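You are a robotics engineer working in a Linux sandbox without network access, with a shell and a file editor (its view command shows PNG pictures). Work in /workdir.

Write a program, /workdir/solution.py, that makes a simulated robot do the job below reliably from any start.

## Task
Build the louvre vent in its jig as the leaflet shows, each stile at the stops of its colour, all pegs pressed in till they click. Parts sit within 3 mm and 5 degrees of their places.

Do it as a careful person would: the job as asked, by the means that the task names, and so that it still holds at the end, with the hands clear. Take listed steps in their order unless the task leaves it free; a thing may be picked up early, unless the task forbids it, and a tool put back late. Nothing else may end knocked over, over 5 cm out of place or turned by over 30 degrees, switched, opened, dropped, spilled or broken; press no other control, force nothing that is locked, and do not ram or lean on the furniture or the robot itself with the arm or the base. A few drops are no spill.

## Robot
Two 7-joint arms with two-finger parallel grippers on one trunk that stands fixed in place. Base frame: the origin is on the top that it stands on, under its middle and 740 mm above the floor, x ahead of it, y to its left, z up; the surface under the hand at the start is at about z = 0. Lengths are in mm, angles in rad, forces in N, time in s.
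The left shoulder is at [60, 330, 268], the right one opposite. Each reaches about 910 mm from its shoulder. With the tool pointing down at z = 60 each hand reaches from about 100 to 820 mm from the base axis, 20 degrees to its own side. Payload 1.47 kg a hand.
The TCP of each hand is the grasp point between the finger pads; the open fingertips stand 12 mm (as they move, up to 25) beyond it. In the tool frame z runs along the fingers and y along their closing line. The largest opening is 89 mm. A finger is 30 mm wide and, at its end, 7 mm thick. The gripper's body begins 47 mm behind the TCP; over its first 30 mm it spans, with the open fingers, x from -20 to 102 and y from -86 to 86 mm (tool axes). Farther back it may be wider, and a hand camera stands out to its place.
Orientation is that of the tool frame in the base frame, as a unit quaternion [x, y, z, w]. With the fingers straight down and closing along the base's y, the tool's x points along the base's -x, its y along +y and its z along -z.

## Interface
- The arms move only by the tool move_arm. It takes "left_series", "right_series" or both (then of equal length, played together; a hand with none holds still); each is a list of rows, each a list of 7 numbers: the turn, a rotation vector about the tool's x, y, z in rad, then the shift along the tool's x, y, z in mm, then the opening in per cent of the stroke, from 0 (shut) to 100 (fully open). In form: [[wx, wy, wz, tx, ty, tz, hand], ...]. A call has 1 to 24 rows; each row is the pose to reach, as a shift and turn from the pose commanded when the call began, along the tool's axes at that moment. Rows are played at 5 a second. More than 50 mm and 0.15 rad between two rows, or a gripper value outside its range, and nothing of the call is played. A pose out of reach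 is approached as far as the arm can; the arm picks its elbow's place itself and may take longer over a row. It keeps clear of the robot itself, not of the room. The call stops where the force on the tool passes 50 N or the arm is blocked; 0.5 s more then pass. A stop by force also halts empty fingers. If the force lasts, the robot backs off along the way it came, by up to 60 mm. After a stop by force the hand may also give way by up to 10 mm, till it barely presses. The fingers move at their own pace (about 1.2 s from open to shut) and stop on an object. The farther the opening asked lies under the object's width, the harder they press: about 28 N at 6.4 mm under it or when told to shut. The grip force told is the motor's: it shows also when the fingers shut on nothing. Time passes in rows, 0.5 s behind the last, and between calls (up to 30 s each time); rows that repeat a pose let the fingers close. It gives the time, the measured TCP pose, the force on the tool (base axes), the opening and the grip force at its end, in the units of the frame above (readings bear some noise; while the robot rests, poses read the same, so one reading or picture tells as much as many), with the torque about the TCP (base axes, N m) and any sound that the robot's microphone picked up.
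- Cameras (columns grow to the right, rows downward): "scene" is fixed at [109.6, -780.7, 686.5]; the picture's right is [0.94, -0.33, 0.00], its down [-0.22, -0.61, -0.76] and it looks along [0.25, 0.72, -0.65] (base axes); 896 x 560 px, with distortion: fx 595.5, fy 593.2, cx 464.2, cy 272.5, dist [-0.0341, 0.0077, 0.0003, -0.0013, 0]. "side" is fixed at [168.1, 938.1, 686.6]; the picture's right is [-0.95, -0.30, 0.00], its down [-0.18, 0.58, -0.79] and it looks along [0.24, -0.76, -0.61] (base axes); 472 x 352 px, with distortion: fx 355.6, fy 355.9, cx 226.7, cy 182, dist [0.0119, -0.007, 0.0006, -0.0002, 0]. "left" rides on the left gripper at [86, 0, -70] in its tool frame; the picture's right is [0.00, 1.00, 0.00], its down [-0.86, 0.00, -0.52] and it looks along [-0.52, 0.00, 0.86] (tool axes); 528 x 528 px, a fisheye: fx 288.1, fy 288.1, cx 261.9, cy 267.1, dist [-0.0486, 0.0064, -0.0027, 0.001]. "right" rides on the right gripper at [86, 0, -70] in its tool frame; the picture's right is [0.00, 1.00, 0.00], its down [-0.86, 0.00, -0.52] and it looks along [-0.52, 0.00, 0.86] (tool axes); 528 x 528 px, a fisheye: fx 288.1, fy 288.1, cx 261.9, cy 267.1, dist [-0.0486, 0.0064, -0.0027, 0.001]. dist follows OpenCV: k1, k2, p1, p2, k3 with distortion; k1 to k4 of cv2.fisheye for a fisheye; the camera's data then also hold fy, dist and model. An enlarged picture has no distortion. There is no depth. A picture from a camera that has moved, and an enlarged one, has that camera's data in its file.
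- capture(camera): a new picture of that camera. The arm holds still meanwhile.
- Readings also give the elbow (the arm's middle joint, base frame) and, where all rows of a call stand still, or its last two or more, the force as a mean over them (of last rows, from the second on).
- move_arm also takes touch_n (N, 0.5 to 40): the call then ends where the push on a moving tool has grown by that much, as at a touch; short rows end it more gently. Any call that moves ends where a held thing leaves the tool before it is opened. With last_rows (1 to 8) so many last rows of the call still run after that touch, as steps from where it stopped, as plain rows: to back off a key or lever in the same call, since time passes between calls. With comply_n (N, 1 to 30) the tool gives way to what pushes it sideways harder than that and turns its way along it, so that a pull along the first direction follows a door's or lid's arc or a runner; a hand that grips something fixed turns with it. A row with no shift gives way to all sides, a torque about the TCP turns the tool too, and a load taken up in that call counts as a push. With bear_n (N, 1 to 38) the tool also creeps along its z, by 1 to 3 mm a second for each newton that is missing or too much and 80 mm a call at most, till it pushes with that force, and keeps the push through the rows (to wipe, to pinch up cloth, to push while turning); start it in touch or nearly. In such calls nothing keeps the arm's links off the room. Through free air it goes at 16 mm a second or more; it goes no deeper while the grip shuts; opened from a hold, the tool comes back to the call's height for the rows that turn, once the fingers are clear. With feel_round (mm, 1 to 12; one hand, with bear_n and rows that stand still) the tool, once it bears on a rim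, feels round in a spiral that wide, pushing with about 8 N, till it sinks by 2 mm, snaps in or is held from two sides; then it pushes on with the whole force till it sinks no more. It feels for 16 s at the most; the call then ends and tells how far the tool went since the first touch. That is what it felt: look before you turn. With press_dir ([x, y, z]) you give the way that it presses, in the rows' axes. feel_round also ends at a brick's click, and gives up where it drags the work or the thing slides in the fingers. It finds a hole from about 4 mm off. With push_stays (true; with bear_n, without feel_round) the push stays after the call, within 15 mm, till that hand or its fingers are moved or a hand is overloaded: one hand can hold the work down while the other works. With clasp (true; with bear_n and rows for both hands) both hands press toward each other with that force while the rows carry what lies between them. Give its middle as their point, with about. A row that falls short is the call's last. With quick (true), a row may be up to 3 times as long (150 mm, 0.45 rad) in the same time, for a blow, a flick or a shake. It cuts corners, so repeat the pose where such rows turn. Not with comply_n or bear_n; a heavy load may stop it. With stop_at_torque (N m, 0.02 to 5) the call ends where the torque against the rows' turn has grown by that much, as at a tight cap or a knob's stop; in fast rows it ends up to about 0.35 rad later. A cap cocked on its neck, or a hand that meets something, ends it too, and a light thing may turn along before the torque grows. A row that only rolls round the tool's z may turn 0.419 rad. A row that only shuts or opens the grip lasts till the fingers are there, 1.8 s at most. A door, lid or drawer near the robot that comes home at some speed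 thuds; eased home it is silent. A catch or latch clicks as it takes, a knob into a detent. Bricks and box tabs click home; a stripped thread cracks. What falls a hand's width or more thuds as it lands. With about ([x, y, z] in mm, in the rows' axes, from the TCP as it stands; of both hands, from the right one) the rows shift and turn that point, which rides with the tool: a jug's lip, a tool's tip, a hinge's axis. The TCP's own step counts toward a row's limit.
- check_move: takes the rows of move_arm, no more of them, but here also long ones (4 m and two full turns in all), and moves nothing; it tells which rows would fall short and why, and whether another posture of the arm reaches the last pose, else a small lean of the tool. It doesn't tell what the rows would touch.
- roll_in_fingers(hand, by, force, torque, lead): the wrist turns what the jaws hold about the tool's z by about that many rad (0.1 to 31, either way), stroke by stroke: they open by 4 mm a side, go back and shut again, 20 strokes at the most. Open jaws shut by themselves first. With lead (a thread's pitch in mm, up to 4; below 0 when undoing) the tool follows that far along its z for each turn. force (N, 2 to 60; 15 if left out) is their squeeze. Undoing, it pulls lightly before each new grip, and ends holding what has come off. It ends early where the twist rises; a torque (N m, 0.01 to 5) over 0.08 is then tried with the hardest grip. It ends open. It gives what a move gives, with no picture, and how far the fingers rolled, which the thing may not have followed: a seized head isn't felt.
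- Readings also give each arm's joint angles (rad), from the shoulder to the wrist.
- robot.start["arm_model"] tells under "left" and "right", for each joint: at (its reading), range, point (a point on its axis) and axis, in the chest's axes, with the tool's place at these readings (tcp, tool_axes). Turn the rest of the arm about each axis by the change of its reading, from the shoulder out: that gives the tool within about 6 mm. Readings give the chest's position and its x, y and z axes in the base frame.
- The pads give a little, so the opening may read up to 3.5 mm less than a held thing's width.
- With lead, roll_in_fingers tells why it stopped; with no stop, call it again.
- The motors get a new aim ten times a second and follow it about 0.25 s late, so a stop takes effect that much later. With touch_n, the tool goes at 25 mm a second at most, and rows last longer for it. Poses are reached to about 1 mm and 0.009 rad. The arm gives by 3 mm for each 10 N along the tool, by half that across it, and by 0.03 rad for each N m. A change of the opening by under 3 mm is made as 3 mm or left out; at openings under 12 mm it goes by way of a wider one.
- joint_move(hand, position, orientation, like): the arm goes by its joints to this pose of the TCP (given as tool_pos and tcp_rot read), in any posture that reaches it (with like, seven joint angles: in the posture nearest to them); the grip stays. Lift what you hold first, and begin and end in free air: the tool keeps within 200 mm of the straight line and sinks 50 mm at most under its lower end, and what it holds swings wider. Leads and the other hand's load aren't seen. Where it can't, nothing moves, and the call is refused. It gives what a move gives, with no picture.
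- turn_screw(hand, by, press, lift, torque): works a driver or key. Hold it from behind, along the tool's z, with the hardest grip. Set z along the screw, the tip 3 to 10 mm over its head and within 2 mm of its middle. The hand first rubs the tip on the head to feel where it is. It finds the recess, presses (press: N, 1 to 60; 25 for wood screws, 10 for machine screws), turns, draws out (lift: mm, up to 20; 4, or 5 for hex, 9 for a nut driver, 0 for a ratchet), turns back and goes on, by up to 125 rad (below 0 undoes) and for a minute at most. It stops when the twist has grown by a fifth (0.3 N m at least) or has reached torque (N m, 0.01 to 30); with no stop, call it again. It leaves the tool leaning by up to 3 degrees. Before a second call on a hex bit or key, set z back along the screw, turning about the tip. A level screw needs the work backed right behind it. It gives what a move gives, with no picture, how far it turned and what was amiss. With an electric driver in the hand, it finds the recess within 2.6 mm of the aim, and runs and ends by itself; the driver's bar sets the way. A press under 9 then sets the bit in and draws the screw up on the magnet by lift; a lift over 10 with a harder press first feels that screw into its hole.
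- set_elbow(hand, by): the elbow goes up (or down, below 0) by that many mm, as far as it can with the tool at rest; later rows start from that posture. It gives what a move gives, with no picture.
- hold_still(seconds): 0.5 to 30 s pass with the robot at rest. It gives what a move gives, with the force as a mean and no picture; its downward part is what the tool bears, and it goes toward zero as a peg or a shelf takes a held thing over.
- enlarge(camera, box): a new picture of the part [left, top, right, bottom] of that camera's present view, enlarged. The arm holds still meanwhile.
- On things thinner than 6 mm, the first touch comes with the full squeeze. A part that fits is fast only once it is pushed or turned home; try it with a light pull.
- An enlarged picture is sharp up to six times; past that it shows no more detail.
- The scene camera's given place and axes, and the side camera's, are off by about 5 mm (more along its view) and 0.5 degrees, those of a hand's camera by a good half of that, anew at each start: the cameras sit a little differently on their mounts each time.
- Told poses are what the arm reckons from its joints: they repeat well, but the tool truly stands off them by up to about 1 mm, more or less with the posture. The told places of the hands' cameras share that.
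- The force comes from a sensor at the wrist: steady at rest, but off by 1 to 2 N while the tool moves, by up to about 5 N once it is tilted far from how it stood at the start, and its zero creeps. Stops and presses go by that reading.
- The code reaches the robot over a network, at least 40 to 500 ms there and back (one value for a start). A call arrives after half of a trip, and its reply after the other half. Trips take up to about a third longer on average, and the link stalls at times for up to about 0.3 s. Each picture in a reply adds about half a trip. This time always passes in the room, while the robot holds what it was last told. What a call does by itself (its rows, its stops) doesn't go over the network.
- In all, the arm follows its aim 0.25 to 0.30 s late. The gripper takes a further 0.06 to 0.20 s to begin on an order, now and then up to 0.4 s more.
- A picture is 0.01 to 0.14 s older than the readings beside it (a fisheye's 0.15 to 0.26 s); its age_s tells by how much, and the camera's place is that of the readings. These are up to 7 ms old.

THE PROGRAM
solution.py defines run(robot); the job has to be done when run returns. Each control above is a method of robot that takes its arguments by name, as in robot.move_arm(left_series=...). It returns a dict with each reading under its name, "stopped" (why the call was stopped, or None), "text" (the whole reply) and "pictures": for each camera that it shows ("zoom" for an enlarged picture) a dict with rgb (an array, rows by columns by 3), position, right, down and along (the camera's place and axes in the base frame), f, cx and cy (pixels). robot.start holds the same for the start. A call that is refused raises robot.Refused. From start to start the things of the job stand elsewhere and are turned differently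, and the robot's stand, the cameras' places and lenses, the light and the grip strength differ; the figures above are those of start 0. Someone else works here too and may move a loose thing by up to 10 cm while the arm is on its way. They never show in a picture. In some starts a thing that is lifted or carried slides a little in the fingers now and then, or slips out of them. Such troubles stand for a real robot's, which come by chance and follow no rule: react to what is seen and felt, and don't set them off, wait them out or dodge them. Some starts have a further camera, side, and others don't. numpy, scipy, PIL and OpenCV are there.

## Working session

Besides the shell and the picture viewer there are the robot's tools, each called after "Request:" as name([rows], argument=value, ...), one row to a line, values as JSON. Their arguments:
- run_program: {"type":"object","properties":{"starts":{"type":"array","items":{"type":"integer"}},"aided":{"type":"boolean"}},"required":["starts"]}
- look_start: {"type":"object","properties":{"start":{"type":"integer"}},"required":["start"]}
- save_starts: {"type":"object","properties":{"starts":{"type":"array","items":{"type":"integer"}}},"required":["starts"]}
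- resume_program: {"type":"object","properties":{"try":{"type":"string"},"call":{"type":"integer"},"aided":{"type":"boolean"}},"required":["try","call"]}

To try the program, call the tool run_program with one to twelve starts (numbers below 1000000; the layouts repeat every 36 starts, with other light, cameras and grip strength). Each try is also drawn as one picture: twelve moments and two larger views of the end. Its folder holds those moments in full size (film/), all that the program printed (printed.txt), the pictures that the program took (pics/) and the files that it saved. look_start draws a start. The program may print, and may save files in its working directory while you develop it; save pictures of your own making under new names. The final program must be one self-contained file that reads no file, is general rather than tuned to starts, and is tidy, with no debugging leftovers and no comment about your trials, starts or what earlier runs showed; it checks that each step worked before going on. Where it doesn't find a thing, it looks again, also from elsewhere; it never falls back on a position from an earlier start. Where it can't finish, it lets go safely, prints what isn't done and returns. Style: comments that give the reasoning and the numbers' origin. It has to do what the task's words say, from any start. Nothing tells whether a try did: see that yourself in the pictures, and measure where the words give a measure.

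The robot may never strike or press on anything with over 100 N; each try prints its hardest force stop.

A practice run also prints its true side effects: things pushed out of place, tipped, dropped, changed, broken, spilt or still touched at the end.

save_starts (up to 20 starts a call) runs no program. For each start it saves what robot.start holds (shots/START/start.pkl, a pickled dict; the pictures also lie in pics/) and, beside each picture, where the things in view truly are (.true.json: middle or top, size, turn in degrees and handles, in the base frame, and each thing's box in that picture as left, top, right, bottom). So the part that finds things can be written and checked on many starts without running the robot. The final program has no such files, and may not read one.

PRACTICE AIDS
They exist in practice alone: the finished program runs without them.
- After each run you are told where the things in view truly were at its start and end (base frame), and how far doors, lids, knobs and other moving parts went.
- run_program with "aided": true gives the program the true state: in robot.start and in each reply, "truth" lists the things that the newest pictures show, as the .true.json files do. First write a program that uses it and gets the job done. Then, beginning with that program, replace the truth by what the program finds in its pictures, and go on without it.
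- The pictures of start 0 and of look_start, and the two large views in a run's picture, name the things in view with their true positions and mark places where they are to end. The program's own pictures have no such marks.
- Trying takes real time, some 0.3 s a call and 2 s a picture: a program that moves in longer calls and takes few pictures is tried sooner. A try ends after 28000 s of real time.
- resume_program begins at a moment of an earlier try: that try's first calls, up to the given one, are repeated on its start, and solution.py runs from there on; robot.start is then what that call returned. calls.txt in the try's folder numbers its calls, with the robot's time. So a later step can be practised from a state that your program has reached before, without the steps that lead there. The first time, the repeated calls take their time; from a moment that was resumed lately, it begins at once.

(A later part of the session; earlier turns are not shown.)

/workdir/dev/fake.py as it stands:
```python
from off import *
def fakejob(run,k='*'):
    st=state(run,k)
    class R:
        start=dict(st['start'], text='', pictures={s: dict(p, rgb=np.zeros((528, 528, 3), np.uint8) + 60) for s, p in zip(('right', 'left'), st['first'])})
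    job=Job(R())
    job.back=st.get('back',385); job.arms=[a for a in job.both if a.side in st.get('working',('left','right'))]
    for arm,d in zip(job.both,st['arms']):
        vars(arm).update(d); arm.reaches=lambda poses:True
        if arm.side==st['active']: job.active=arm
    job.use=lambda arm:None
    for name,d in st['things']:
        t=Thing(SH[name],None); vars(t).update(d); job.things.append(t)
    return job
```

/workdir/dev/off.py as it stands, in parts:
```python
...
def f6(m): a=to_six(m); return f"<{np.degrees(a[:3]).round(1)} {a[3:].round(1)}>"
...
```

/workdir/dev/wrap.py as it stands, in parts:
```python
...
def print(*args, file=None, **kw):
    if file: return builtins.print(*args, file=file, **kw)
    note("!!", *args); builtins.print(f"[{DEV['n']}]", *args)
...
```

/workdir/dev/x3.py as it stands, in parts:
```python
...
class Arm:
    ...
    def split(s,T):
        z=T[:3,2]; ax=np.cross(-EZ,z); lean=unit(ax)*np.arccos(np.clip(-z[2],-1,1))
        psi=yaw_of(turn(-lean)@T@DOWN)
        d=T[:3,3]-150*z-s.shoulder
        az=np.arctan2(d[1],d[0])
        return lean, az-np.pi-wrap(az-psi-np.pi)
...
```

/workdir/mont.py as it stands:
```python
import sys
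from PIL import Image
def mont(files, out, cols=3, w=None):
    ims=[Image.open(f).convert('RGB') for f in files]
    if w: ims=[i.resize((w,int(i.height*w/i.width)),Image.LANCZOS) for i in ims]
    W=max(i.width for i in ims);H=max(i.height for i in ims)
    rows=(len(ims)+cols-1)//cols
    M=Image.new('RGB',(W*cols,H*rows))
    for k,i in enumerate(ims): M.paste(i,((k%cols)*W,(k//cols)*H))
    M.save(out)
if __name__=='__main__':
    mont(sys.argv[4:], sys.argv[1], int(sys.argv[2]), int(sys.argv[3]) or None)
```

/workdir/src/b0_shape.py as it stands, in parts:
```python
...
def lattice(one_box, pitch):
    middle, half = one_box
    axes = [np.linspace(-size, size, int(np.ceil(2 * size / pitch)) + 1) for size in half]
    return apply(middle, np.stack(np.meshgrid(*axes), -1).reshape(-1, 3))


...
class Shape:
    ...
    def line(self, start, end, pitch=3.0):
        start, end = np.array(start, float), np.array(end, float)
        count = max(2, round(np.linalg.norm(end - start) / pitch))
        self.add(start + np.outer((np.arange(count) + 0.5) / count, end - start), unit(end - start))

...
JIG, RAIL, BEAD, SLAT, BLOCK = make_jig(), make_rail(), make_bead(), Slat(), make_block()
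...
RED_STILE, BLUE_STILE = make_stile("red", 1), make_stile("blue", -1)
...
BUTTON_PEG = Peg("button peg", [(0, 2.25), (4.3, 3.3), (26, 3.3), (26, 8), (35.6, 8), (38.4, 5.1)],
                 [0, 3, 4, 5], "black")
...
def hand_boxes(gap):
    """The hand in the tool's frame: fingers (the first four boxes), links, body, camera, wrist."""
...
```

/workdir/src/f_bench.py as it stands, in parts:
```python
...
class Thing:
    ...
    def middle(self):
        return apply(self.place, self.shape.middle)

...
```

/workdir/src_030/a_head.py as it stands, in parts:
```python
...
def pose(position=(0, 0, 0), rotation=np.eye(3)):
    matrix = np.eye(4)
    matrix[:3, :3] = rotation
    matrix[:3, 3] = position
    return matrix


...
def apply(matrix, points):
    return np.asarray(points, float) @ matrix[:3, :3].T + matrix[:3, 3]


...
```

```bash
cd /workdir && grep -v "cand " runs/032_start45/notes.txt | sed 's/np.float64//g' | cut -c1-170 | head -120
```

```text
[867] ===== 26 button peg 0s
[877] take <[-133.6  -24.5  -82.8] [-28.9 -16.6  44.2]> (0, 0, (8.4), 0)
[884] confirm button peg left 0.65 <[ 0.4 -0.3  0. ] [-2.  -2.5  0.6]>
[884]       true-est take [-0.3 -2.1 -1.2]
[886] drag [-175.16  -41.48    0.  ] <[ 0.1 -0.8  0.2] [167.4 -13.8 -26.8]> [ 7.1  2.9 12.8]
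[887] !! button peg: the button peg had to be drawn into the open
[893] close [331.43 214.97   8.24] 0.79
[893]       true-est close [-0.7 -1.8 -1. ]
[903] take <[-22.3 103.5  22.2] [-30.3 -16.1  38.3]> (0, 0, (8.4), 0)
[907] confirm button peg left 0.71 <[ 0.4 -0.4  0. ] [-0.5  0.1  0.8]>
[907]       true-est take [ 0.1 -1.7 -1.6]
[909] drag [-4.76 17.36  0.  ] <[-0.2  0.1  0.2] [ -0.6 -16.1   6.8]> [-1.4 -1.1  4.4]
[910] !! button peg: the button peg had to be drawn into the open
[917] close [176.58 373.81   7.16] 0.71
[917]       true-est close [ 0.2 -0.7 -2.3]
[921] take <[ -0.2 150.2   0.1] [-17.6  -0.   47.1]> ((16.0), (26.0), 0.0, 0)
[925] confirm button peg left 0.67 <[ 0.4  1.3 -0. ] [2.2 1.7 0.8]>
[925]       true-est take [1.8 0.5 0.1]
[927] confirm button peg left 0.63 <[0.3 0.2 0. ] [-0.3 -1.   0.2]>
[927]       true-est take [ 1.6 -0.7 -0.2]
[935] held 0.83 <[-1.6  0.6  0. ] [ 0.1 -1.1  0. ]>
[935] sight 0.68 <[0.1 0.  0.1] [-0.5 -2.1  1.8]>
[935] holder 0.71 <[-0.   0.  -0.1] [-0.  0. -0.]>
[935]       true-est held [-0.8 -1.6 -1. ]
[937] in 16.28 <[ 0.1  0.1 -0.2] [ -0.3  -0.3 -12.5]> [-0.2  0.5  0.3]
[940] in 16.28 <[ 0.1  0.1 -0.2] [ -0.6   0.5 -12.6]> [-0.4  0.2  0.3]
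[943] in 16.28 <[ 0.2 -0.   0.6] [  0.5   0.  -16.4]> [-1.   1.4  2.6]
[947]       true-est freed [-0.2 -1.   0.4]
[947] ===== 27 button peg 155s
[952] touch <[ 0.1  0.1 -0.1] [ 0.2 -0.6  3.1]> [-0.3  0.4  0. ]
[953] !! button peg: the button peg is not in its hole
[959] close [-155.91  125.6     6.63] 0.67
[968] take <[-119.    -0.1 -135. ] [-21.7  -0.   27.7]> ((16.0), (26.0), 1.2, 2)
[977] confirm button peg right 0.69 <[-0.3 -0.2 -0. ] [ 0.5 -0.2 -1.6]>
[979] confirm button peg right 0.69 <[-0.1 -0.2 -0. ] [0.7 0.4 0.1]>
[993] take <[ -0.1 148.7   0. ] [-18.1  -0.   46.7]> ((16.0), (26.0), 0.0, 0)
[1000] confirm button peg right 0.66 <[-0.8 -0.4  0.2] [ 0.8  0.2 -2.5]>
[1002] confirm button peg right 0.66 <[-0.   0.6 -0. ] [-0.6 -0.2  0.4]>
[1014] held 0.68 <[ 1.3 -0.1  0. ] [0.9 0.8 0.8]>
[1014] sight 0.72 <[0.  0.3 0.2] [2.1 0.3 0.2]>
[1014] holder 0.75 <[-0. -0.  0.] [0.1 0.2 0.1]>
[1016] in 16.19 <[0.3 0.2 0. ] [ -0.4   0.1 -12.3]> [ 0.  -0.7  1. ]
[1019] in 16.19 <[-0.3 -0.2  0.1] [  0.3  -0.2 -12.1]> [-0.2 -0.6  1.2]
[1022] in 16.19 <[ 0.2  0.3 -0. ] [ -0.2   0.1 -12.1]> [-0.1 -0.5  1.2]
[1025] in 16.19 <[ 0.3 -0.3  0.1] [  0.9  -0.4 -12.2]> [-0.3 -0.8  1.2]
[1028] in 16.19 <[-0.3  0.   0.1] [ -0.2  -0.2 -12.3]> [-0.1 -0.5  1.2]
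[1031] in 16.19 <[ 0.2 -0.1  0.3] [ -0.4  -0.2 -12.1]> [-0.4 -0.7  1.1]
[1034] in 16.19 <[0.2 0.  0.2] [ -0.1   0.2 -12.4]> [-0.1 -0.3  1.1]
[1038] held 0.68 <[ 0.1  1.2 -0. ] [-0.7  0.4  0.1]>
[1038] sight 0.71 <[-0.2  0.6  0.1] [ 1.3 -1.7 -0.9]>
[1038] holder 0.72 <[-0.  -0.   0.1] [-0.1  0.  -0. ]>
[1040] in 15.67 <[-0.1  0.1  0.1] [ -0.6   0.2 -11.3]> [-0.2 -0.8  1.5]
[1043] in 15.67 <[-0.1  0.1  0.1] [ -0.8  -0.1 -11.5]> [-0.1 -0.4  1.2]
[1046] in 15.67 <[ 0.5  0.1 -0. ] [ -0.3   0.  -11.5]> [-0.2 -0.5  1.1]
[1049] in 15.67 <[-0.  -0.6  0.2] [  0.4  -0.1 -11.3]> [ 0.  -0.4  1. ]
[1052] in 15.67 <[-0.1  0.   0. ] [ -0.1   0.1 -11.6]> [-0.1 -0.6  1.4]
[1055] in 15.67 <[-0.1  0.   0. ] [ -0.4  -1.  -11.6]> [-0.2 -0.7  1.5]
[1058] in 15.67 <[ 0.2 -0.2 -0. ] [  0.6   0.2 -11.7]> [-0.4 -0.6  1.1]
[1062] held 0.71 <[ 0.2  2.  -0. ] [-1.3  0.   0.5]>
[1062] sight 0.64 <[-0.1  0.5  0.2] [ 0.7 -2.5 -1.1]>
[1062] holder 0.71 <[-0.1 -0.   0.1] [-0.  0.  0.]>
[1064] in 14.50 <[-0.2  0.1 -0.2] [ -0.2   0.  -11.2]> [-0.3 -0.6  1.3]
[1067] in 14.50 <[0.3 0.  0.2] [ -0.3  -0.1 -11.2]> [-0.4 -0.4  0.6]
[1070] in 14.50 <[-0.1 -0.1 -0.1] [ -0.1  -0.3 -11.1]> [-0.3 -0.7  0.8]
[1073] in 14.50 <[ 0.  -0.2 -0. ] [ -0.6  -0.5 -11.1]> [-0.4 -0.3  1. ]
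[1076] in 14.50 <[ 0.1  0.4 -0.1] [  0.4  -0.2 -11.5]> [-0.2 -0.2  1. ]
[1079] in 14.50 <[-0.  -0.2  0.6] [  0.6  -0.3 -11. ]> [-0.3 -0.5  0.9]
[1082] in 14.50 <[0.  0.2 0.1] [ -0.9   0.3 -11.5]> [-0.3 -0.3  0.9]
[1083] !! button peg: the button peg does not go into its hole
[1099] take <[  0.  155.4  -0. ] [-16.6   0.   48.3]> ((16.0), (26.0), 0.48, 0)
[1102] confirm button peg right 0.73 <[-0.9 -0.8 -0. ] [ 1.1 -0.6 -1.8]>
[1104] confirm button peg right 0.76 <[-0.   0.7 -0. ] [-0.5  0.3  0.2]>
[1113] held 0.70 <[ 1.2  0.2 -0. ] [1.1 0.2 0.5]>
[1113] sight 0.47 <[-0.1  0.2 -0.1] [ 1.6 -1.2  0.3]>
[1113] holder 0.50 <[-0.  0. -0.] [0. 0. 0.]>
[1115] in 17.48 <[0.2 0.2 0.1] [-0.5  0.1 -0.4]> [-0.2 -0.2  0.8]
[1118] in 17.48 <[-0.1 -0.3  0. ] [-0.2 -0.1 -0.3]> [-0.2 -0.3  1. ]
[1121] in 17.48 <[0.2 0.2 0.1] [-0.9 -0.3 -0.5]> [-0.1 -0.4  1. ]
[1124] in 17.48 <[-0.4 -0.1 -0.4] [-0.1 -0.4 -0.6]> [ 0.  -0.5  1. ]
[1127] in 17.48 <[-0.3  0.4 -0. ] [-0.8 -0.3 -1.2]> [-0.1 -0.3  0.6]
[1130] in 17.48 <[ 0.2 -0.4  0.1] [-0.7  0.4 -0.8]> [-0.3 -0.5  1. ]
[1133] in 17.48 <[-0.1  0.3  0. ] [  0.1  -0.  -12.9]> [-0.2 -0.4  1.4]
[1136] in 17.48 <[ 0.1 -0.4 -0.1] [ -0.1  -0.3 -12.9]> [-0.3 -0.3  1.1]
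[1139] in 17.48 <[-0.1  0.3  0. ] [ -0.7  -0.3 -13. ]> [-0.2 -0.5  1.3]
[1142] in 17.48 <[ 0.1 -0.4  0.1] [  0.3  -0.5 -12.9]> [-0.2 -0.2  1. ]
[1145] in 17.48 <[-0.1  0.3  0. ] [ -0.6  -0.  -13.1]> [-0.2 -0.4  1. ]
[1148] in 17.48 <[ 0.1 -0.3  0.1] [  0.1   0.2 -13.2]> [ 0.1 -0.4  1.1]
[1151] in 17.48 <[ 0.2  0.2 -0. ] [ -0.    0.6 -13.2]> [-0.1 -0.4  1.2]
[1155] held 0.70 <[ 0.1  0.8 -0. ] [-0.7  0.4  1.2]>
[1155] sight 0.45 <[-0.4  0.4 -0.5] [ 3.3 -1.5 -0. ]>
[1155] holder 0.50 <[-0.  -0.  -0.1] [-0.   0.   0.1]>
[1157] in 15.96 <[ 0.   0.  -0.1] [-0.2  0.1  0.2]> [-0.3 -0.3  1.4]
[1160] in 15.96 <[ 0.1  0.  -0. ] [-0.6 -0.6  0.1]> [ 0.  -0.5  1.5]
[1163] in 15.96 <[0.1 0.  0.1] [-0.1 -0.   0.3]> [-0.1 -0.2  1.4]
[1166] in 15.96 <[-0.2 -0.4  0. ] [-0.5  0.1  0.2]> [ 0.1 -0.3  1. ]
[1169] in 15.96 <[0.1 0.  0.1] [ 0.  0. -0.]> [ 0.  -0.4  1.4]
[1172] in 15.96 <[ 0.1  0.  -0. ] [-0.4 -0.1 -0.1]> [-0.2 -0.6  1.4]
[1175] in 15.96 <[0.1 0.  0.1] [ 0.3  0.4 -0.3]> [-0.1 -0.5  1.6]
[1178] in 15.96 <[0.1 0.1 0.1] [-0.8 -0.2 -0.3]> [-0.2 -0.3  1.4]
[1181] in 15.96 <[0.1 0.  0.1] [-0.4  0.2 -0.4]> [-0.1 -0.5  1.4]
[1185] held 0.69 <[-0.4  1.2  0. ] [-0.7 -0.1  0.8]>
[1185] sight 0.41 <[-0.4  0.3 -0.5] [ 3.6 -2.1  0.6]>
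[1185] holder 0.47 <[-0.   0.  -0.1] [0.  0.  0.1]>
[1187] in 14.85 <[-0.  -0.2  0.3] [-0.  -0.1 -0.1]> [-0.2  0.   1. ]
[1190] in 14.85 <[-0.  -0.2 -0.2] [-0.5 -0.   0. ]> [-0.3 -0.4  1.3]
[1193] in 14.85 <[0.2 0.3 0.4] [-0.3  0.1 -0.2]> [-0.1 -0.4  1.2]
[1196] in 14.85 <[-0.1 -0.2 -0.2] [-0.   0.2 -0.3]> [-0.2 -0.3  1.1]
[1199] in 14.85 <[-0.1 -0.2 -0.2] [-0.4 -0.6 -0.3]> [-0.4 -0.5  1.1]
[1202] in 14.85 <[0.1 0.4 0.2] [ 0.1 -0.8 -0.3]> [-0.3 -0.5  0.9]
[1205] in 14.85 <[-0.  -0.2  0.3] [ -0.5  -0.3 -12.5]> [-0.1 -0.6  1.6]
[1208] in 14.85 <[-0.1 -0.2 -0. ] [  0.6   0.4 -12.6]> [-0.1 -0.4  0.9]
[1211] in 14.85 <[-0.  -0.2 -0.2] [  0.5  -0.2 -12.5]> [-0.3 -0.5  1.4]
[1214] in 14.85 <[0.1 0.3 0.3] [  0.2   0.1 -12.6]> [ 0.  -0.3  1.1]
[1217] in 14.85 <[-0.1 -0.2 -0. ] [  0.3   0.1 -12.4]> [-0.2 -0.7  1.2]
[1220] in 14.85 <[-0.1 -0.2 -0. ] [  0.4   0.4 -12.6]> [-0.2 -0.5  0.9]
[1223] in 14.85 <[0.2 0.2 0. ] [ -0.1   0.5 -12.6]> [-0.3 -0.8  1.4]
[1224] !! button peg: the button peg does not go into its hole
[1243] take <[ -0.2 148.6   0.1] [-18.1  -0.1  46.6]> ((16.0), (21.0), 1.0, 0)
[1249] confirm button peg right 0.72 <[-0.4 -0.6 -0. ] [ 0.9 -0.6 -1.1]>
[1251] confirm button peg right 0.70 <[-0.1  0.7 -0. ] [-0.5 -0.  -0. ]>
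```

```bash
cd /workdir && ls runs/032_start45 | tr '\n' ' '
```

```text
calls.txt film film.png log.txt lost26_887.pkl lost26_910.pkl lost27_1344.pkl lost27_1454.pkl lost27_1468.pkl lost27_1550.pkl lost27_953.pkl notes.txt o0884_take.jpg o0893_close.jpg o0907_take.jpg o0917_close.jpg o0925_take.jpg o0927_take.jpg o0935_held.jpg o0947_freed.jpg o0959_close.jpg o0977_take.jpg o0979_take.jpg o1000_take.jpg o1002_take.jpg o1014_held.jpg o1038_held.jpg o1062_held.jpg o1102_take.jpg o1104_take.jpg o1113_held.jpg o1155_held.jpg o1185_held.jpg o1249_take.jpg o1251_take.jpg o1263_held.jpg o1287_held.jpg o1311_held.jpg o1351_close.jpg o1357_take.jpg o1359_take.jpg o1371_held.jpg o1401_held.jpg o1431_held.jpg o1437_freed.jpg o1454_take.jpg o1459_close.jpg o1460_close.jpg o1461_close.jpg o1468_take.jpg o1473_close.jpg o1474_close.jpg o1475_close.jpg o1483_fallen.jpg o1489_take.jpg o1491_take.jpg o1496_held.jpg o1526_held.jpg o1550_take.jpg o1563_fallen.jpg o1578_take.jpg pics printed.txt solution.py state26_867.pkl state27_947.pkl truth.txt 
```

```bash
cd /workdir && python3 mont.py /tmp/m.png 4 390 runs/031_start45/o0785_held.jpg runs/031_start45/o0797_freed.jpg runs/031_start45/o0819_held.jpg runs/031_start45/o0825_freed.jpg runs/032_start45/o0884_take.jpg runs/032_start45/o0893_close.jpg runs/032_start45/o0907_take.jpg runs/032_start45/o0917_close.jpg runs/032_start45/o0947_freed.jpg runs/032_start45/o0959_close.jpg runs/032_start45/o1014_held.jpg runs/032_start45/o1113_held.jpg; awk '$1>=884 && $1<=887 || $1>=907 && $1<=910 || $1>=947 && $1<=954' runs/032_start45/log.txt | cut -c1-200; head -c 600 runs/032_start45/truth.txt
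```

```text
884 enlarge None {'camera': 'left', 'box': [214, 193, 307, 286]} 0.6s
885 move_arm left {'left_series': 10, 'touch_n': 3} 4.0s 1156.1 [674.5 241.6  36.6] [0.2 0.3 0.4] 0.0 [ 0.27  1.04 -0.63  1.31 -1.83 -0.95 -0.63] stopped in row 10 (left hand): the force on the tool c
886 move_arm left {'left_series': 21, 'bear_n': 4} 4.7s 1160.9 [512.5 194.5  26.9] [ 7.1  2.9 12.8] 0.0 [ 0.4   0.54 -0.5   2.33 -1.42 -0.64 -1.37] None
887 move_arm left {'left_series': 5} 1.3s 1162.5 [489.6 212.1  61.5] [ 0.1  0.4 -0.2] 0.0 [ 0.4   0.4  -0.56  2.37 -1.64 -0.63 -1.22] None
907 enlarge None {'camera': 'left', 'box': [209, 183, 317, 291]} 0.6s
908 move_arm left {'left_series': 11, 'touch_n': 3} 3.8s 1190.3 [673.1 241.2  34.9] [-0.2  0.3  0.6] 0.0 [ 0.01  0.94 -0.15  1.3  -2.27 -0.72  2.72] stopped in row 11 (left hand): the force on the too
909 move_arm left {'left_series': 21, 'bear_n': 4} 4.7s 1195.1 [672.6 252.6  26.8] [-1.4 -1.1  4.4] 0.0 [-0.02  0.95 -0.15  1.31 -2.25 -0.72  2.67] None
910 move_arm left {'left_series': 5} 1.3s 1196.9 [653.9 273.4  67.1] [0.  0.1 0.1] 0.0 [-0.04  0.82 -0.17  1.42 -2.26 -0.75  2.65] None
947 enlarge None {'camera': 'left', 'box': [202, 232, 325, 356]} 0.7s
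948 check_move left {'left_series': 2} 0.2s every row is in reach
949 check_move left {'left_series': 4} 0.1s every row is in reach
950 check_move left {'left_series': 3} 0.3s every row is in reach
951 move_arm left {'left_series': 9} 1.9s 1242.6 [275.3  68.4 127.8] [-0.2  0.6 -0.2] 0.0 [ 1.64 -0.39 -0.76  2.64 -0.37  0.83 -0.92] None
952 move_arm left {'left_series': 6, 'touch_n': 3} 1.5s 1244.4 [275.6  68.3  98.7] [-0.3  0.4  0. ] 0.0 [ 1.66 -0.3  -0.81  2.67 -0.34  0.7  -0.96] None
953 move_arm left {'left_series': 1} 0.7s 1245.2 [275.1  68.5 130.5] [-0.1  0.4  0.1] 0.0 [ 1.62 -0.4  -0.74  2.64 -0.37  0.83 -0.93] None
954 check_move left {'left_series': 1} 0.1s every row is in reach
868 [('red-marked stile', [274.0, 15.0, 32.0]), ('lapped rail', [364.0, -102.0, 32.0]), ('cover bead', [277.0, 15.0, 58.0]), ('blue-marked stile', [456.0, 15.0, 32.0]), ('lapped rail', [365.0, 132.0, 32.0]), ('cover bead', [457.0, 14.0, 58.0]), ('louvre slat', [364.0, -57.0, 33.0]), ('louvre slat', [364.0, -21.0, 33.0]), ('louvre slat', [365.0, 15.0, 33.0]), ('louvre slat', [365.0, 51.0, 33.0]), ('louvre slat', [365.0, 87.0, 33.0]), ('corner peg', [274.0, 133.0, 43.0]), ('button peg', [542.0, 389.0, 6.0]), ('corner peg', [456.0, 132.0, 43.0]), ('button peg', [697.0, 229.0, 6.0]), ('corner peg'
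```

View /tmp/m.png

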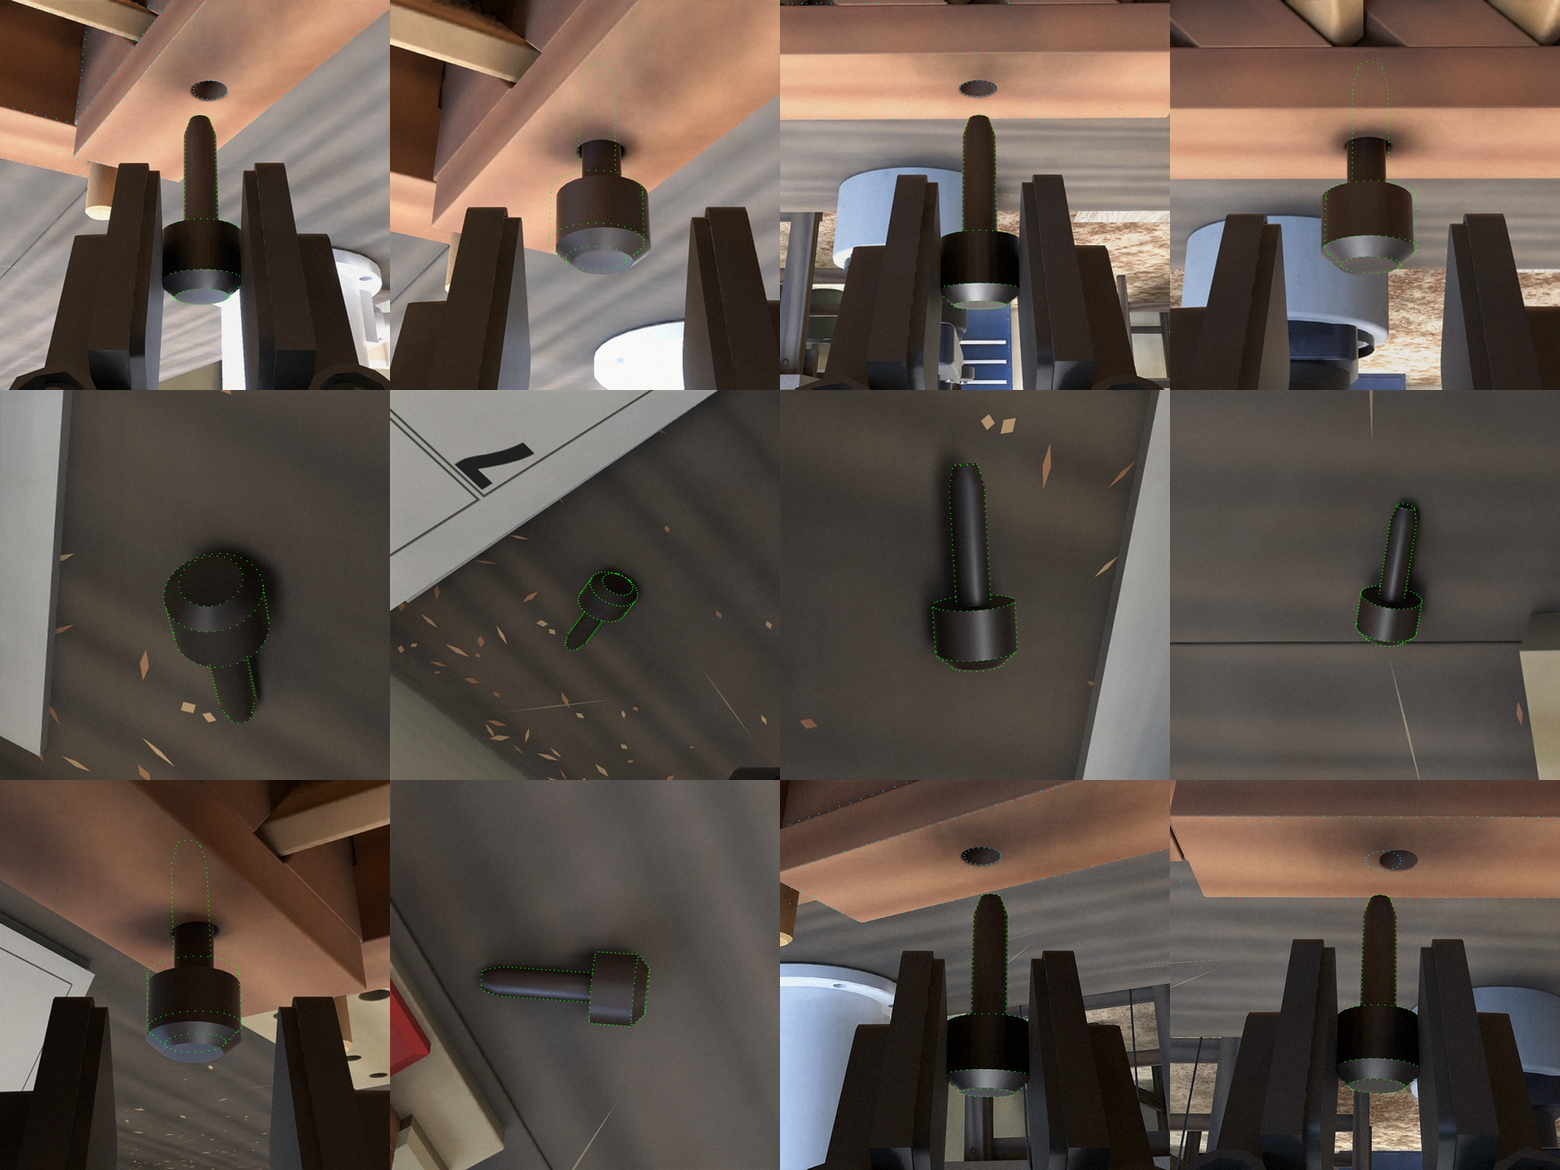

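```bash
cd /workdir/dev && cat > u7.py <<'EOF'
from fake import *
for run,k in (('030_start45','04'),('031_start45','23'),('031_start45','24'),('031_start45','25'),('031_start45','26'),('032_start45','27')):
    job=fakejob(run,k); print(run,k)
    for t in job.things:
        if t.shape in (BUTTON_PEG,BEAD) or (k=='23' and t.shape in (RED_STILE,BLUE_STILE)): print('   ',t.shape.name,t.fixed,f6(t.place),t.middle.round())
EOF
python3 u7.py; cd ..; python3 - <<'EOF'
for run in ('031_start45','032_start45'):
    last=None
    for l in open(f'runs/{run}/truth.txt'):
        n,rest=l.split(' ',1)
        try: T=eval(rest)
        except Exception: continue
        s=[(a[:6],b) for a,b in T if a in('button peg','cover bead')]
        if s!=last and int(n)<1120: print(run,n,s)
        last=s
EOF
```

```text
030_start45 04
    cover bead False <[0.4 0.2 2.3] [ -4.4 381.3  -0.4]> [ -4. 381.   6.]
    cover bead False <[ -0.1  -1.4 169.9] [-121.2  453.1   -1.6]> [-121.  453.    4.]
    button peg False <[ 38.4  72.3 -46.3] [140.2 192.8   1.8]> [151. 177.   5.]
    button peg False <[ 108.4   12.8 -130.2] [351.3 217.1   0.8]> [333. 213.   4.]
    button peg False <[-107.7   14.3  128.5] [194.3 368.7   2.9]> [176. 374.   6.]
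    button peg False <[-15.1  79.3  18.6] [166.6 212.    2.9]> [184. 219.   6.]
031_start45 23
    red stile True <[  0.3   0.1 -90.1] [-90.4  -0.1  11.8]> [-90.  -0.  32.]
    cover bead True <[  0.2  -0.1 -90.1] [-90.2  -0.9  51.9]> [-90.  -1.  58.]
    cover bead True <[ 0.1  0.2 89.9] [91.7 -0.8 51. ]> [92. -1. 57.]
    button peg False <[ 38.4  72.3 -46.3] [140.2 192.8   1.8]> [151. 177.   5.]
    button peg False <[ 108.4   12.8 -130.2] [351.3 217.1   0.8]> [333. 213.   4.]
    button peg False <[-107.7   14.3  128.5] [194.3 368.7   2.9]> [176. 374.   6.]
    button peg False <[-15.1  79.3  18.6] [166.6 212.    2.9]> [184. 219.   6.]
    blue stile True <[  0.2   0.3 -90. ] [91.3 -0.3 12. ]> [91. -0. 32.]
031_start45 24
    cover bead True <[  0.2  -0.1 -90.1] [-90.2  -0.9  51.9]> [-90.  -1.  58.]
    cover bead True <[ 0.1  0.2 89.9] [91.7 -0.8 51. ]> [92. -1. 57.]
    button peg False <[-84.2  44.9  99.7] [ 50.6 384.3   3.6]> [ 40. 400.   7.]
    button peg False <[ 108.4   12.8 -130.2] [351.3 217.1   0.8]> [333. 213.   4.]
    button peg False <[-107.7   14.3  128.5] [194.3 368.7   2.9]> [176. 374.   6.]
    button peg True <[ -0.2  -0.1 119.9] [-90.1  53.1  46.7]> [-90.  53.  66.]
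031_start45 25
    cover bead True <[  0.2  -0.1 -90.1] [-90.2  -0.9  51.9]> [-90.  -1.  58.]
    cover bead True <[ 0.1  0.2 89.9] [91.7 -0.8 51. ]> [92. -1. 57.]
    button peg True <[ -0.3  -0.  179.9] [-90.3 -54.9  48.1]> [-90. -55.  67.]
    button peg False <[ 108.4   12.8 -130.2] [351.3 217.1   0.8]> [333. 213.   4.]
    button peg False <[-107.7   14.3  128.5] [194.3 368.7   2.9]> [176. 374.   6.]
    button peg True <[ -0.2  -0.1 119.9] [-90.1  53.1  46.7]> [-90.  53.  66.]
031_start45 26
    cover bead True <[  0.2  -0.1 -90.1] [-90.2  -0.9  51.9]> [-90.  -1.  58.]
    cover bead True <[ 0.1  0.2 89.9] [91.7 -0.8 51. ]> [92. -1. 57.]
    button peg True <[ -0.3  -0.  179.9] [-90.3 -54.9  48.1]> [-90. -55.  67.]
    button peg False <[ 108.4   12.8 -130.2] [351.3 217.1   0.8]> [333. 213.   4.]
    button peg True <[ 0.   0.2 29.9] [ 91.6 -54.8  46.6]> [ 92. -55.  66.]
    button peg True <[ -0.2  -0.1 119.9] [-90.1  53.1  46.7]> [-90.  53.  66.]
032_start45 27
    cover bead True <[  0.2  -0.1 -90.1] [-90.2  -0.9  51.9]> [-90.  -1.  58.]
    cover bead True <[ 0.1  0.2 89.9] [91.7 -0.8 51. ]> [92. -1. 57.]
    button peg True <[ -0.3  -0.  179.9] [-90.3 -54.9  48.1]> [-90. -55.  67.]
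    button peg True <[ 0.   0.2 29.9] [ 91.6 -54.8  46.6]> [ 92. -55.  66.]
    button peg True <[ -0.2  -0.1 119.9] [-90.1  53.1  46.7]> [-90.  53.  66.]
    button peg True <[ 0.1  0.2 59.9] [91.7 53.2 46.5]> [92. 53. 66.]
031_start45 676 [('cover ', [274.0, 13.0, 58.0]), ('cover ', [456.0, 14.0, 58.0]), ('button', [542.0, 389.0, 6.0]), ('button', [697.0, 229.0, 6.0])]
031_start45 789 [('cover ', [274.0, 12.0, 58.0]), ('cover ', [456.0, 14.0, 58.0]), ('button', [542.0, 389.0, 6.0]), ('button', [697.0, 229.0, 6.0])]
031_start45 790 [('cover ', [275.0, 12.0, 58.0]), ('cover ', [456.0, 14.0, 58.0]), ('button', [542.0, 389.0, 6.0]), ('button', [697.0, 229.0, 6.0])]
031_start45 792 [('cover ', [274.0, 14.0, 58.0]), ('cover ', [456.0, 14.0, 58.0]), ('button', [542.0, 389.0, 6.0]), ('button', [697.0, 229.0, 6.0])]
031_start45 793 [('cover ', [274.0, 15.0, 58.0]), ('cover ', [456.0, 14.0, 58.0]), ('button', [542.0, 389.0, 6.0]), ('button', [697.0, 229.0, 6.0])]
031_start45 837 [('cover ', [274.0, 15.0, 58.0]), ('cover ', [456.0, 14.0, 58.0]), ('button', [541.0, 389.0, 41.0]), ('button', [697.0, 229.0, 6.0])]
031_start45 842 [('cover ', [274.0, 15.0, 58.0]), ('cover ', [456.0, 14.0, 58.0]), ('button', [518.0, 266.0, 116.0]), ('button', [697.0, 229.0, 6.0])]
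031_start45 843 [('cover ', [274.0, 15.0, 58.0]), ('cover ', [456.0, 14.0, 58.0]), ('button', [494.0, 143.0, 115.0]), ('button', [697.0, 229.0, 6.0])]
031_start45 844 [('cover ', [274.0, 15.0, 58.0]), ('cover ', [456.0, 14.0, 58.0]), ('button', [466.0, 2.0, 113.0]), ('button', [697.0, 229.0, 6.0])]
031_start45 845 [('cover ', [274.0, 15.0, 58.0]), ('cover ', [456.0, 14.0, 58.0]), ('button', [466.0, 2.0, 114.0]), ('button', [697.0, 229.0, 6.0])]
031_start45 846 [('cover ', [274.0, 15.0, 58.0]), ('cover ', [456.0, 14.0, 58.0]), ('button', [458.0, -39.0, 90.0]), ('button', [697.0, 229.0, 6.0])]
031_start45 850 [('cover ', [274.0, 15.0, 58.0]), ('cover ', [456.0, 14.0, 58.0]), ('button', [456.0, -41.0, 87.0]), ('button', [697.0, 229.0, 6.0])]
031_start45 851 [('cover ', [274.0, 15.0, 58.0]), ('cover ', [456.0, 14.0, 58.0]), ('button', [455.0, -41.0, 71.0]), ('button', [697.0, 229.0, 6.0])]
031_start45 852 [('cover ', [274.0, 15.0, 58.0]), ('cover ', [456.0, 14.0, 58.0]), ('button', [455.0, -40.0, 74.0]), ('button', [697.0, 229.0, 6.0])]
031_start45 853 [('cover ', [274.0, 15.0, 58.0]), ('cover ', [455.0, 14.0, 58.0]), ('button', [454.0, -41.0, 74.0]), ('button', [697.0, 229.0, 6.0])]
031_start45 854 [('cover ', [274.0, 15.0, 58.0]), ('cover ', [455.0, 13.0, 58.0]), ('button', [454.0, -42.0, 71.0]), ('button', [697.0, 229.0, 6.0])]
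031_start45 855 [('cover ', [274.0, 15.0, 58.0]), ('cover ', [455.0, 13.0, 58.0]), ('button', [454.0, -42.0, 73.0]), ('button', [697.0, 229.0, 6.0])]
031_start45 856 [('cover ', [274.0, 15.0, 58.0]), ('cover ', [457.0, 14.0, 58.0]), ('button', [457.0, -39.0, 74.0]), ('button', [697.0, 229.0, 6.0])]
031_start45 857 [('cover ', [274.0, 15.0, 58.0]), ('cover ', [457.0, 15.0, 58.0]), ('button', [457.0, -40.0, 71.0]), ('button', [697.0, 229.0, 6.0])]
031_start45 858 [('cover ', [274.0, 15.0, 58.0]), ('cover ', [457.0, 15.0, 58.0]), ('button', [457.0, -40.0, 74.0]), ('button', [697.0, 229.0, 6.0])]
031_start45 859 [('cover ', [274.0, 15.0, 58.0]), ('cover ', [456.0, 13.0, 58.0]), ('button', [455.0, -42.0, 74.0]), ('button', [697.0, 229.0, 6.0])]
031_start45 860 [('cover ', [274.0, 15.0, 58.0]), ('cover ', [456.0, 12.0, 58.0]), ('button', [455.0, -42.0, 71.0]), ('button', [697.0, 229.0, 6.0])]
031_start45 861 [('cover ', [274.0, 15.0, 58.0]), ('cover ', [456.0, 12.0, 58.0]), ('button', [455.0, -42.0, 74.0]), ('button', [697.0, 229.0, 6.0])]
031_start45 862 [('cover ', [274.0, 15.0, 58.0]), ('cover ', [456.0, 14.0, 58.0]), ('button', [455.0, -39.0, 74.0]), ('button', [697.0, 229.0, 6.0])]
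031_start45 863 [('cover ', [274.0, 15.0, 58.0]), ('cover ', [456.0, 16.0, 58.0]), ('button', [455.0, -39.0, 67.0]), ('button', [697.0, 229.0, 6.0])]
031_start45 865 [('cover ', [274.0, 15.0, 58.0]), ('cover ', [456.0, 15.0, 58.0]), ('button', [455.0, -39.0, 67.0]), ('button', [697.0, 229.0, 6.0])]
031_start45 878 [('cover ', [274.0, 15.0, 58.0]), ('cover ', [456.0, 15.0, 58.0]), ('button', [455.0, -39.0, 67.0]), ('button', [697.0, 229.0, 7.0])]
031_start45 879 [('cover ', [274.0, 15.0, 58.0]), ('cover ', [456.0, 15.0, 58.0]), ('button', [455.0, -39.0, 67.0]), ('button', [696.0, 235.0, 7.0])]
031_start45 891 [('cover ', [274.0, 15.0, 58.0]), ('cover ', [456.0, 15.0, 58.0]), ('button', [455.0, -39.0, 67.0]), ('button', [696.0, 235.0, 6.0])]
031_start45 893 [('cover ', [274.0, 15.0, 58.0]), ('cover ', [456.0, 15.0, 58.0]), ('button', [455.0, -39.0, 67.0]), ('button', [716.0, 226.0, 8.0])]
031_start45 894 [('cover ', [274.0, 15.0, 58.0]), ('cover ', [456.0, 15.0, 58.0]), ('button', [455.0, -39.0, 67.0]), ('button', [717.0, 229.0, 7.0])]
032_start45 868 [('cover ', [277.0, 15.0, 58.0]), ('cover ', [457.0, 14.0, 58.0]), ('button', [542.0, 389.0, 6.0]), ('button', [697.0, 229.0, 6.0])]
032_start45 885 [('cover ', [277.0, 15.0, 58.0]), ('cover ', [457.0, 14.0, 58.0]), ('button', [542.0, 389.0, 6.0]), ('button', [697.0, 229.0, 7.0])]
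032_start45 886 [('cover ', [277.0, 15.0, 58.0]), ('cover ', [457.0, 14.0, 58.0]), ('button', [542.0, 389.0, 6.0]), ('button', [696.0, 229.0, 8.0])]
032_start45 908 [('cover ', [277.0, 15.0, 58.0]), ('cover ', [457.0, 14.0, 58.0]), ('button', [542.0, 389.0, 6.0]), ('button', [697.0, 229.0, 8.0])]
032_start45 909 [('cover ', [277.0, 15.0, 58.0]), ('cover ', [457.0, 14.0, 58.0]), ('button', [542.0, 389.0, 6.0]), ('button', [701.0, 230.0, 7.0])]
032_start45 928 [('cover ', [277.0, 15.0, 58.0]), ('cover ', [457.0, 14.0, 58.0]), ('button', [541.0, 388.0, 6.0]), ('button', [701.0, 230.0, 7.0])]
032_start45 929 [('cover ', [277.0, 15.0, 58.0]), ('cover ', [457.0, 14.0, 58.0]), ('button', [541.0, 389.0, 41.0]), ('button', [701.0, 230.0, 7.0])]
032_start45 931 [('cover ', [277.0, 15.0, 58.0]), ('cover ', [457.0, 14.0, 58.0]), ('button', [524.0, 276.0, 65.0]), ('button', [701.0, 230.0, 7.0])]
032_start45 932 [('cover ', [277.0, 15.0, 58.0]), ('cover ', [457.0, 14.0, 58.0]), ('button', [511.0, 160.0, 87.0]), ('button', [701.0, 230.0, 7.0])]
032_start45 933 [('cover ', [277.0, 15.0, 58.0]), ('cover ', [457.0, 14.0, 58.0]), ('button', [511.0, 160.0, 86.0]), ('button', [701.0, 230.0, 7.0])]
032_start45 934 [('cover ', [277.0, 15.0, 58.0]), ('cover ', [457.0, 14.0, 58.0]), ('button', [457.0, 68.0, 90.0]), ('button', [701.0, 230.0, 7.0])]
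032_start45 936 [('cover ', [277.0, 15.0, 58.0]), ('cover ', [457.0, 14.0, 58.0]), ('button', [456.0, 66.0, 87.0]), ('button', [701.0, 230.0, 7.0])]
032_start45 937 [('cover ', [277.0, 15.0, 58.0]), ('cover ', [456.0, 12.0, 58.0]), ('button', [456.0, 66.0, 71.0]), ('button', [701.0, 230.0, 7.0])]
032_start45 938 [('cover ', [277.0, 15.0, 58.0]), ('cover ', [456.0, 12.0, 58.0]), ('button', [456.0, 66.0, 74.0]), ('button', [701.0, 230.0, 7.0])]
032_start45 939 [('cover ', [277.0, 15.0, 58.0]), ('cover ', [456.0, 12.0, 58.0]), ('button', [455.0, 65.0, 74.0]), ('button', [701.0, 230.0, 7.0])]
032_start45 940 [('cover ', [277.0, 15.0, 58.0]), ('cover ', [455.0, 11.0, 58.0]), ('button', [454.0, 64.0, 71.0]), ('button', [701.0, 230.0, 7.0])]
032_start45 941 [('cover ', [277.0, 15.0, 58.0]), ('cover ', [455.0, 11.0, 58.0]), ('button', [454.0, 65.0, 74.0]), ('button', [701.0, 230.0, 7.0])]
032_start45 942 [('cover ', [277.0, 15.0, 58.0]), ('cover ', [456.0, 14.0, 58.0]), ('button', [456.0, 68.0, 74.0]), ('button', [701.0, 230.0, 7.0])]
032_start45 943 [('cover ', [277.0, 15.0, 58.0]), ('cover ', [457.0, 15.0, 58.0]), ('button', [457.0, 68.0, 67.0]), ('button', [701.0, 230.0, 7.0])]
032_start45 1018 [('cover ', [278.0, 15.0, 58.0]), ('cover ', [457.0, 15.0, 58.0]), ('button', [457.0, 68.0, 67.0]), ('button', [701.0, 230.0, 7.0])]
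032_start45 1019 [('cover ', [278.0, 14.0, 58.0]), ('cover ', [457.0, 15.0, 58.0]), ('button', [457.0, 68.0, 67.0]), ('button', [701.0, 230.0, 7.0])]
032_start45 1021 [('cover ', [277.0, 15.0, 58.0]), ('cover ', [457.0, 15.0, 58.0]), ('button', [457.0, 68.0, 67.0]), ('button', [701.0, 230.0, 7.0])]
032_start45 1024 [('cover ', [277.0, 16.0, 58.0]), ('cover ', [457.0, 15.0, 58.0]), ('button', [457.0, 68.0, 67.0]), ('button', [701.0, 230.0, 7.0])]
032_start45 1025 [('cover ', [278.0, 16.0, 58.0]), ('cover ', [457.0, 15.0, 58.0]), ('button', [457.0, 68.0, 67.0]), ('button', [701.0, 230.0, 7.0])]
032_start45 1027 [('cover ', [277.0, 14.0, 58.0]), ('cover ', [457.0, 15.0, 58.0]), ('button', [457.0, 68.0, 67.0]), ('button', [701.0, 230.0, 7.0])]
032_start45 1030 [('cover ', [277.0, 16.0, 58.0]), ('cover ', [457.0, 15.0, 58.0]), ('button', [457.0, 68.0, 67.0]), ('button', [701.0, 230.0, 7.0])]
032_start45 1033 [('cover ', [277.0, 13.0, 58.0]), ('cover ', [457.0, 15.0, 58.0]), ('button', [457.0, 68.0, 67.0]), ('button', [701.0, 230.0, 7.0])]
032_start45 1035 [('cover ', [277.0, 12.0, 58.0]), ('cover ', [457.0, 15.0, 58.0]), ('button', [457.0, 68.0, 67.0]), ('button', [701.0, 230.0, 7.0])]
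032_start45 1040 [('cover ', [277.0, 13.0, 58.0]), ('cover ', [457.0, 15.0, 58.0]), ('button', [457.0, 68.0, 67.0]), ('button', [701.0, 230.0, 7.0])]
032_start45 1042 [('cover ', [278.0, 13.0, 58.0]), ('cover ', [457.0, 15.0, 58.0]), ('button', [457.0, 68.0, 67.0]), ('button', [701.0, 230.0, 7.0])]
032_start45 1045 [('cover ', [277.0, 14.0, 58.0]), ('cover ', [457.0, 15.0, 58.0]), ('button', [457.0, 68.0, 67.0]), ('button', [701.0, 230.0, 7.0])]
032_start45 1047 [('cover ', [276.0, 14.0, 58.0]), ('cover ', [457.0, 15.0, 58.0]), ('button', [457.0, 68.0, 67.0]), ('button', [701.0, 230.0, 7.0])]
032_start45 1048 [('cover ', [277.0, 14.0, 58.0]), ('cover ', [457.0, 15.0, 58.0]), ('button', [457.0, 68.0, 67.0]), ('button', [701.0, 230.0, 7.0])]
032_start45 1050 [('cover ', [278.0, 14.0, 58.0]), ('cover ', [457.0, 15.0, 58.0]), ('button', [457.0, 68.0, 67.0]), ('button', [701.0, 230.0, 7.0])]
032_start45 1051 [('cover ', [277.0, 13.0, 58.0]), ('cover ', [457.0, 15.0, 58.0]), ('button', [457.0, 68.0, 67.0]), ('button', [701.0, 230.0, 7.0])]
032_start45 1052 [('cover ', [277.0, 12.0, 58.0]), ('cover ', [457.0, 15.0, 58.0]), ('button', [457.0, 68.0, 67.0]), ('button', [701.0, 230.0, 7.0])]
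032_start45 1053 [('cover ', [276.0, 12.0, 58.0]), ('cover ', [457.0, 15.0, 58.0]), ('button', [457.0, 68.0, 67.0]), ('button', [701.0, 230.0, 7.0])]
032_start45 1054 [('cover ', [277.0, 15.0, 58.0]), ('cover ', [457.0, 15.0, 58.0]), ('button', [457.0, 68.0, 67.0]), ('button', [701.0, 230.0, 7.0])]
032_start45 1057 [('cover ', [277.0, 11.0, 58.0]), ('cover ', [457.0, 15.0, 58.0]), ('button', [457.0, 68.0, 67.0]), ('button', [701.0, 230.0, 7.0])]
032_start45 1064 [('cover ', [276.0, 12.0, 58.0]), ('cover ', [457.0, 15.0, 58.0]), ('button', [457.0, 68.0, 67.0]), ('button', [701.0, 230.0, 7.0])]
032_start45 1066 [('cover ', [277.0, 12.0, 58.0]), ('cover ', [457.0, 15.0, 58.0]), ('button', [457.0, 68.0, 67.0]), ('button', [701.0, 230.0, 7.0])]
032_start45 1067 [('cover ', [277.0, 11.0, 58.0]), ('cover ', [457.0, 15.0, 58.0]), ('button', [457.0, 68.0, 67.0]), ('button', [701.0, 230.0, 7.0])]
032_start45 1069 [('cover ', [276.0, 12.0, 58.0]), ('cover ', [457.0, 15.0, 58.0]), ('button', [457.0, 68.0, 67.0]), ('button', [701.0, 230.0, 7.0])]
032_start45 1070 [('cover ', [276.0, 13.0, 58.0]), ('cover ', [457.0, 15.0, 58.0]), ('button', [457.0, 68.0, 67.0]), ('button', [701.0, 230.0, 7.0])]
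032_start45 1072 [('cover ', [277.0, 13.0, 58.0]), ('cover ', [457.0, 15.0, 58.0]), ('button', [457.0, 68.0, 67.0]), ('button', [701.0, 230.0, 7.0])]
032_start45 1075 [('cover ', [276.0, 12.0, 58.0]), ('cover ', [457.0, 15.0, 58.0]), ('button', [457.0, 68.0, 67.0]), ('button', [701.0, 230.0, 7.0])]
032_start45 1076 [('cover ', [275.0, 12.0, 58.0]), ('cover ', [457.0, 15.0, 58.0]), ('button', [457.0, 68.0, 67.0]), ('button', [701.0, 230.0, 7.0])]
032_start45 1078 [('cover ', [276.0, 14.0, 58.0]), ('cover ', [457.0, 15.0, 58.0]), ('button', [457.0, 68.0, 67.0]), ('button', [701.0, 230.0, 7.0])]
032_start45 1081 [('cover ', [276.0, 11.0, 58.0]), ('cover ', [457.0, 15.0, 58.0]), ('button', [457.0, 68.0, 67.0]), ('button', [701.0, 230.0, 7.0])]
032_start45 1082 [('cover ', [277.0, 10.0, 58.0]), ('cover ', [457.0, 15.0, 58.0]), ('button', [457.0, 68.0, 67.0]), ('button', [701.0, 230.0, 7.0])]
```

```bash
cd /workdir/dev && cat lib.py | head -30; ls ../shots | head -30 | tr '\n' ' '; ls ../shots/0; cat > u8.py <<'EOF'
from off import *
import json
tiles=[]
for s in sys.argv[1:]:
    st=pickle.load(open(f'/workdir/shots/{s}/start.pkl','rb'))
    for cam in ('scene','side'):
        if cam not in st['pictures']: continue
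        p=st['pictures'][cam]; R=np.array([p['right'],p['down'],p['along']]); K=np.array([[p['f'],0,p['cx']],[0,p.get('fy',p['f']),p['cy']],[0,0,1]])
        def proj(P): return cv2.projectPoints((P-p['position'])@R.T,np.zeros(3),np.zeros(3),K,np.array(p.get('dist',np.zeros(5)),float))[0][:,0]
        for side in ('right','left'):
            T=pose(st[side+'_tool_pos'],Rotation.from_quat(st[side+'_tcp_rot']).as_matrix())
            c=proj(apply(T,[(0,0,-110)]))[0]; h=np.linalg.norm(proj(apply(T,[(0,0,-110)])+170*R[1])[0]-c)
            if not(0<c[0]<p['rgb'].shape[1] and -20<c[1]<p['rgb'].shape[0]): continue
            sc=250/h; M=np.array([[sc,0,250-sc*c[0]],[0,sc,250-sc*c[1]]])
            im=cv2.warpAffine(np.asarray(p['rgb'],np.uint8),M,(500,500),flags=cv2.INTER_CUBIC)
            for b in hand_boxes(88.8)[6:]:
                C=lattice(b,1e4); U=proj(apply(T,C))*sc+M[:,2]
                for i,j in itertools.combinations(range(8),2):
                    if (np.abs(C[i]-C[j])>1e-6).sum()==1: cv2.line(im,tuple(U[i].astype(int)),tuple(U[j].astype(int)),(0,255,0),1,cv2.LINE_AA)
            tiles.append(im)
tiles=tiles[:6]; tiles+=[tiles[0]*0]*(6-len(tiles))
cv2.imwrite('/tmp/m.png',np.vstack([np.hstack(tiles[:3]),np.hstack(tiles[3:])])[...,::-1])
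EOF
python3 u8.py 0 1 2 3
```

```text
import json,glob,os,sys
from PIL import Image
import numpy as np, cv2
np.set_printoptions(precision=2,suppress=True,linewidth=160)
def loadpic(f):
    d=json.load(open(f[:-4]+'.json')); d['rgb']=np.array(Image.open(f).convert('RGB')); return d
def tile(ims,out,cols=3,w=None):
    if w: ims=[cv2.resize(i,(w,int(i.shape[0]*w/i.shape[1])),interpolation=cv2.INTER_AREA) for i in ims]
    H=max(i.shape[0] for i in ims);W=max(i.shape[1] for i in ims)
    M=np.zeros((H*((len(ims)+cols-1)//cols),W*cols,3),np.uint8)
    for k,i in enumerate(ims): M[(k//cols)*H:(k//cols)*H+i.shape[0],(k%cols)*W:(k%cols)*W+i.shape[1]]=i
    Image.fromarray(M).save(out)
0 1 10 11 12 13 14 15 16 17 18 19 2 3 4 5 6 7 8 9 pics
start.pkl
```

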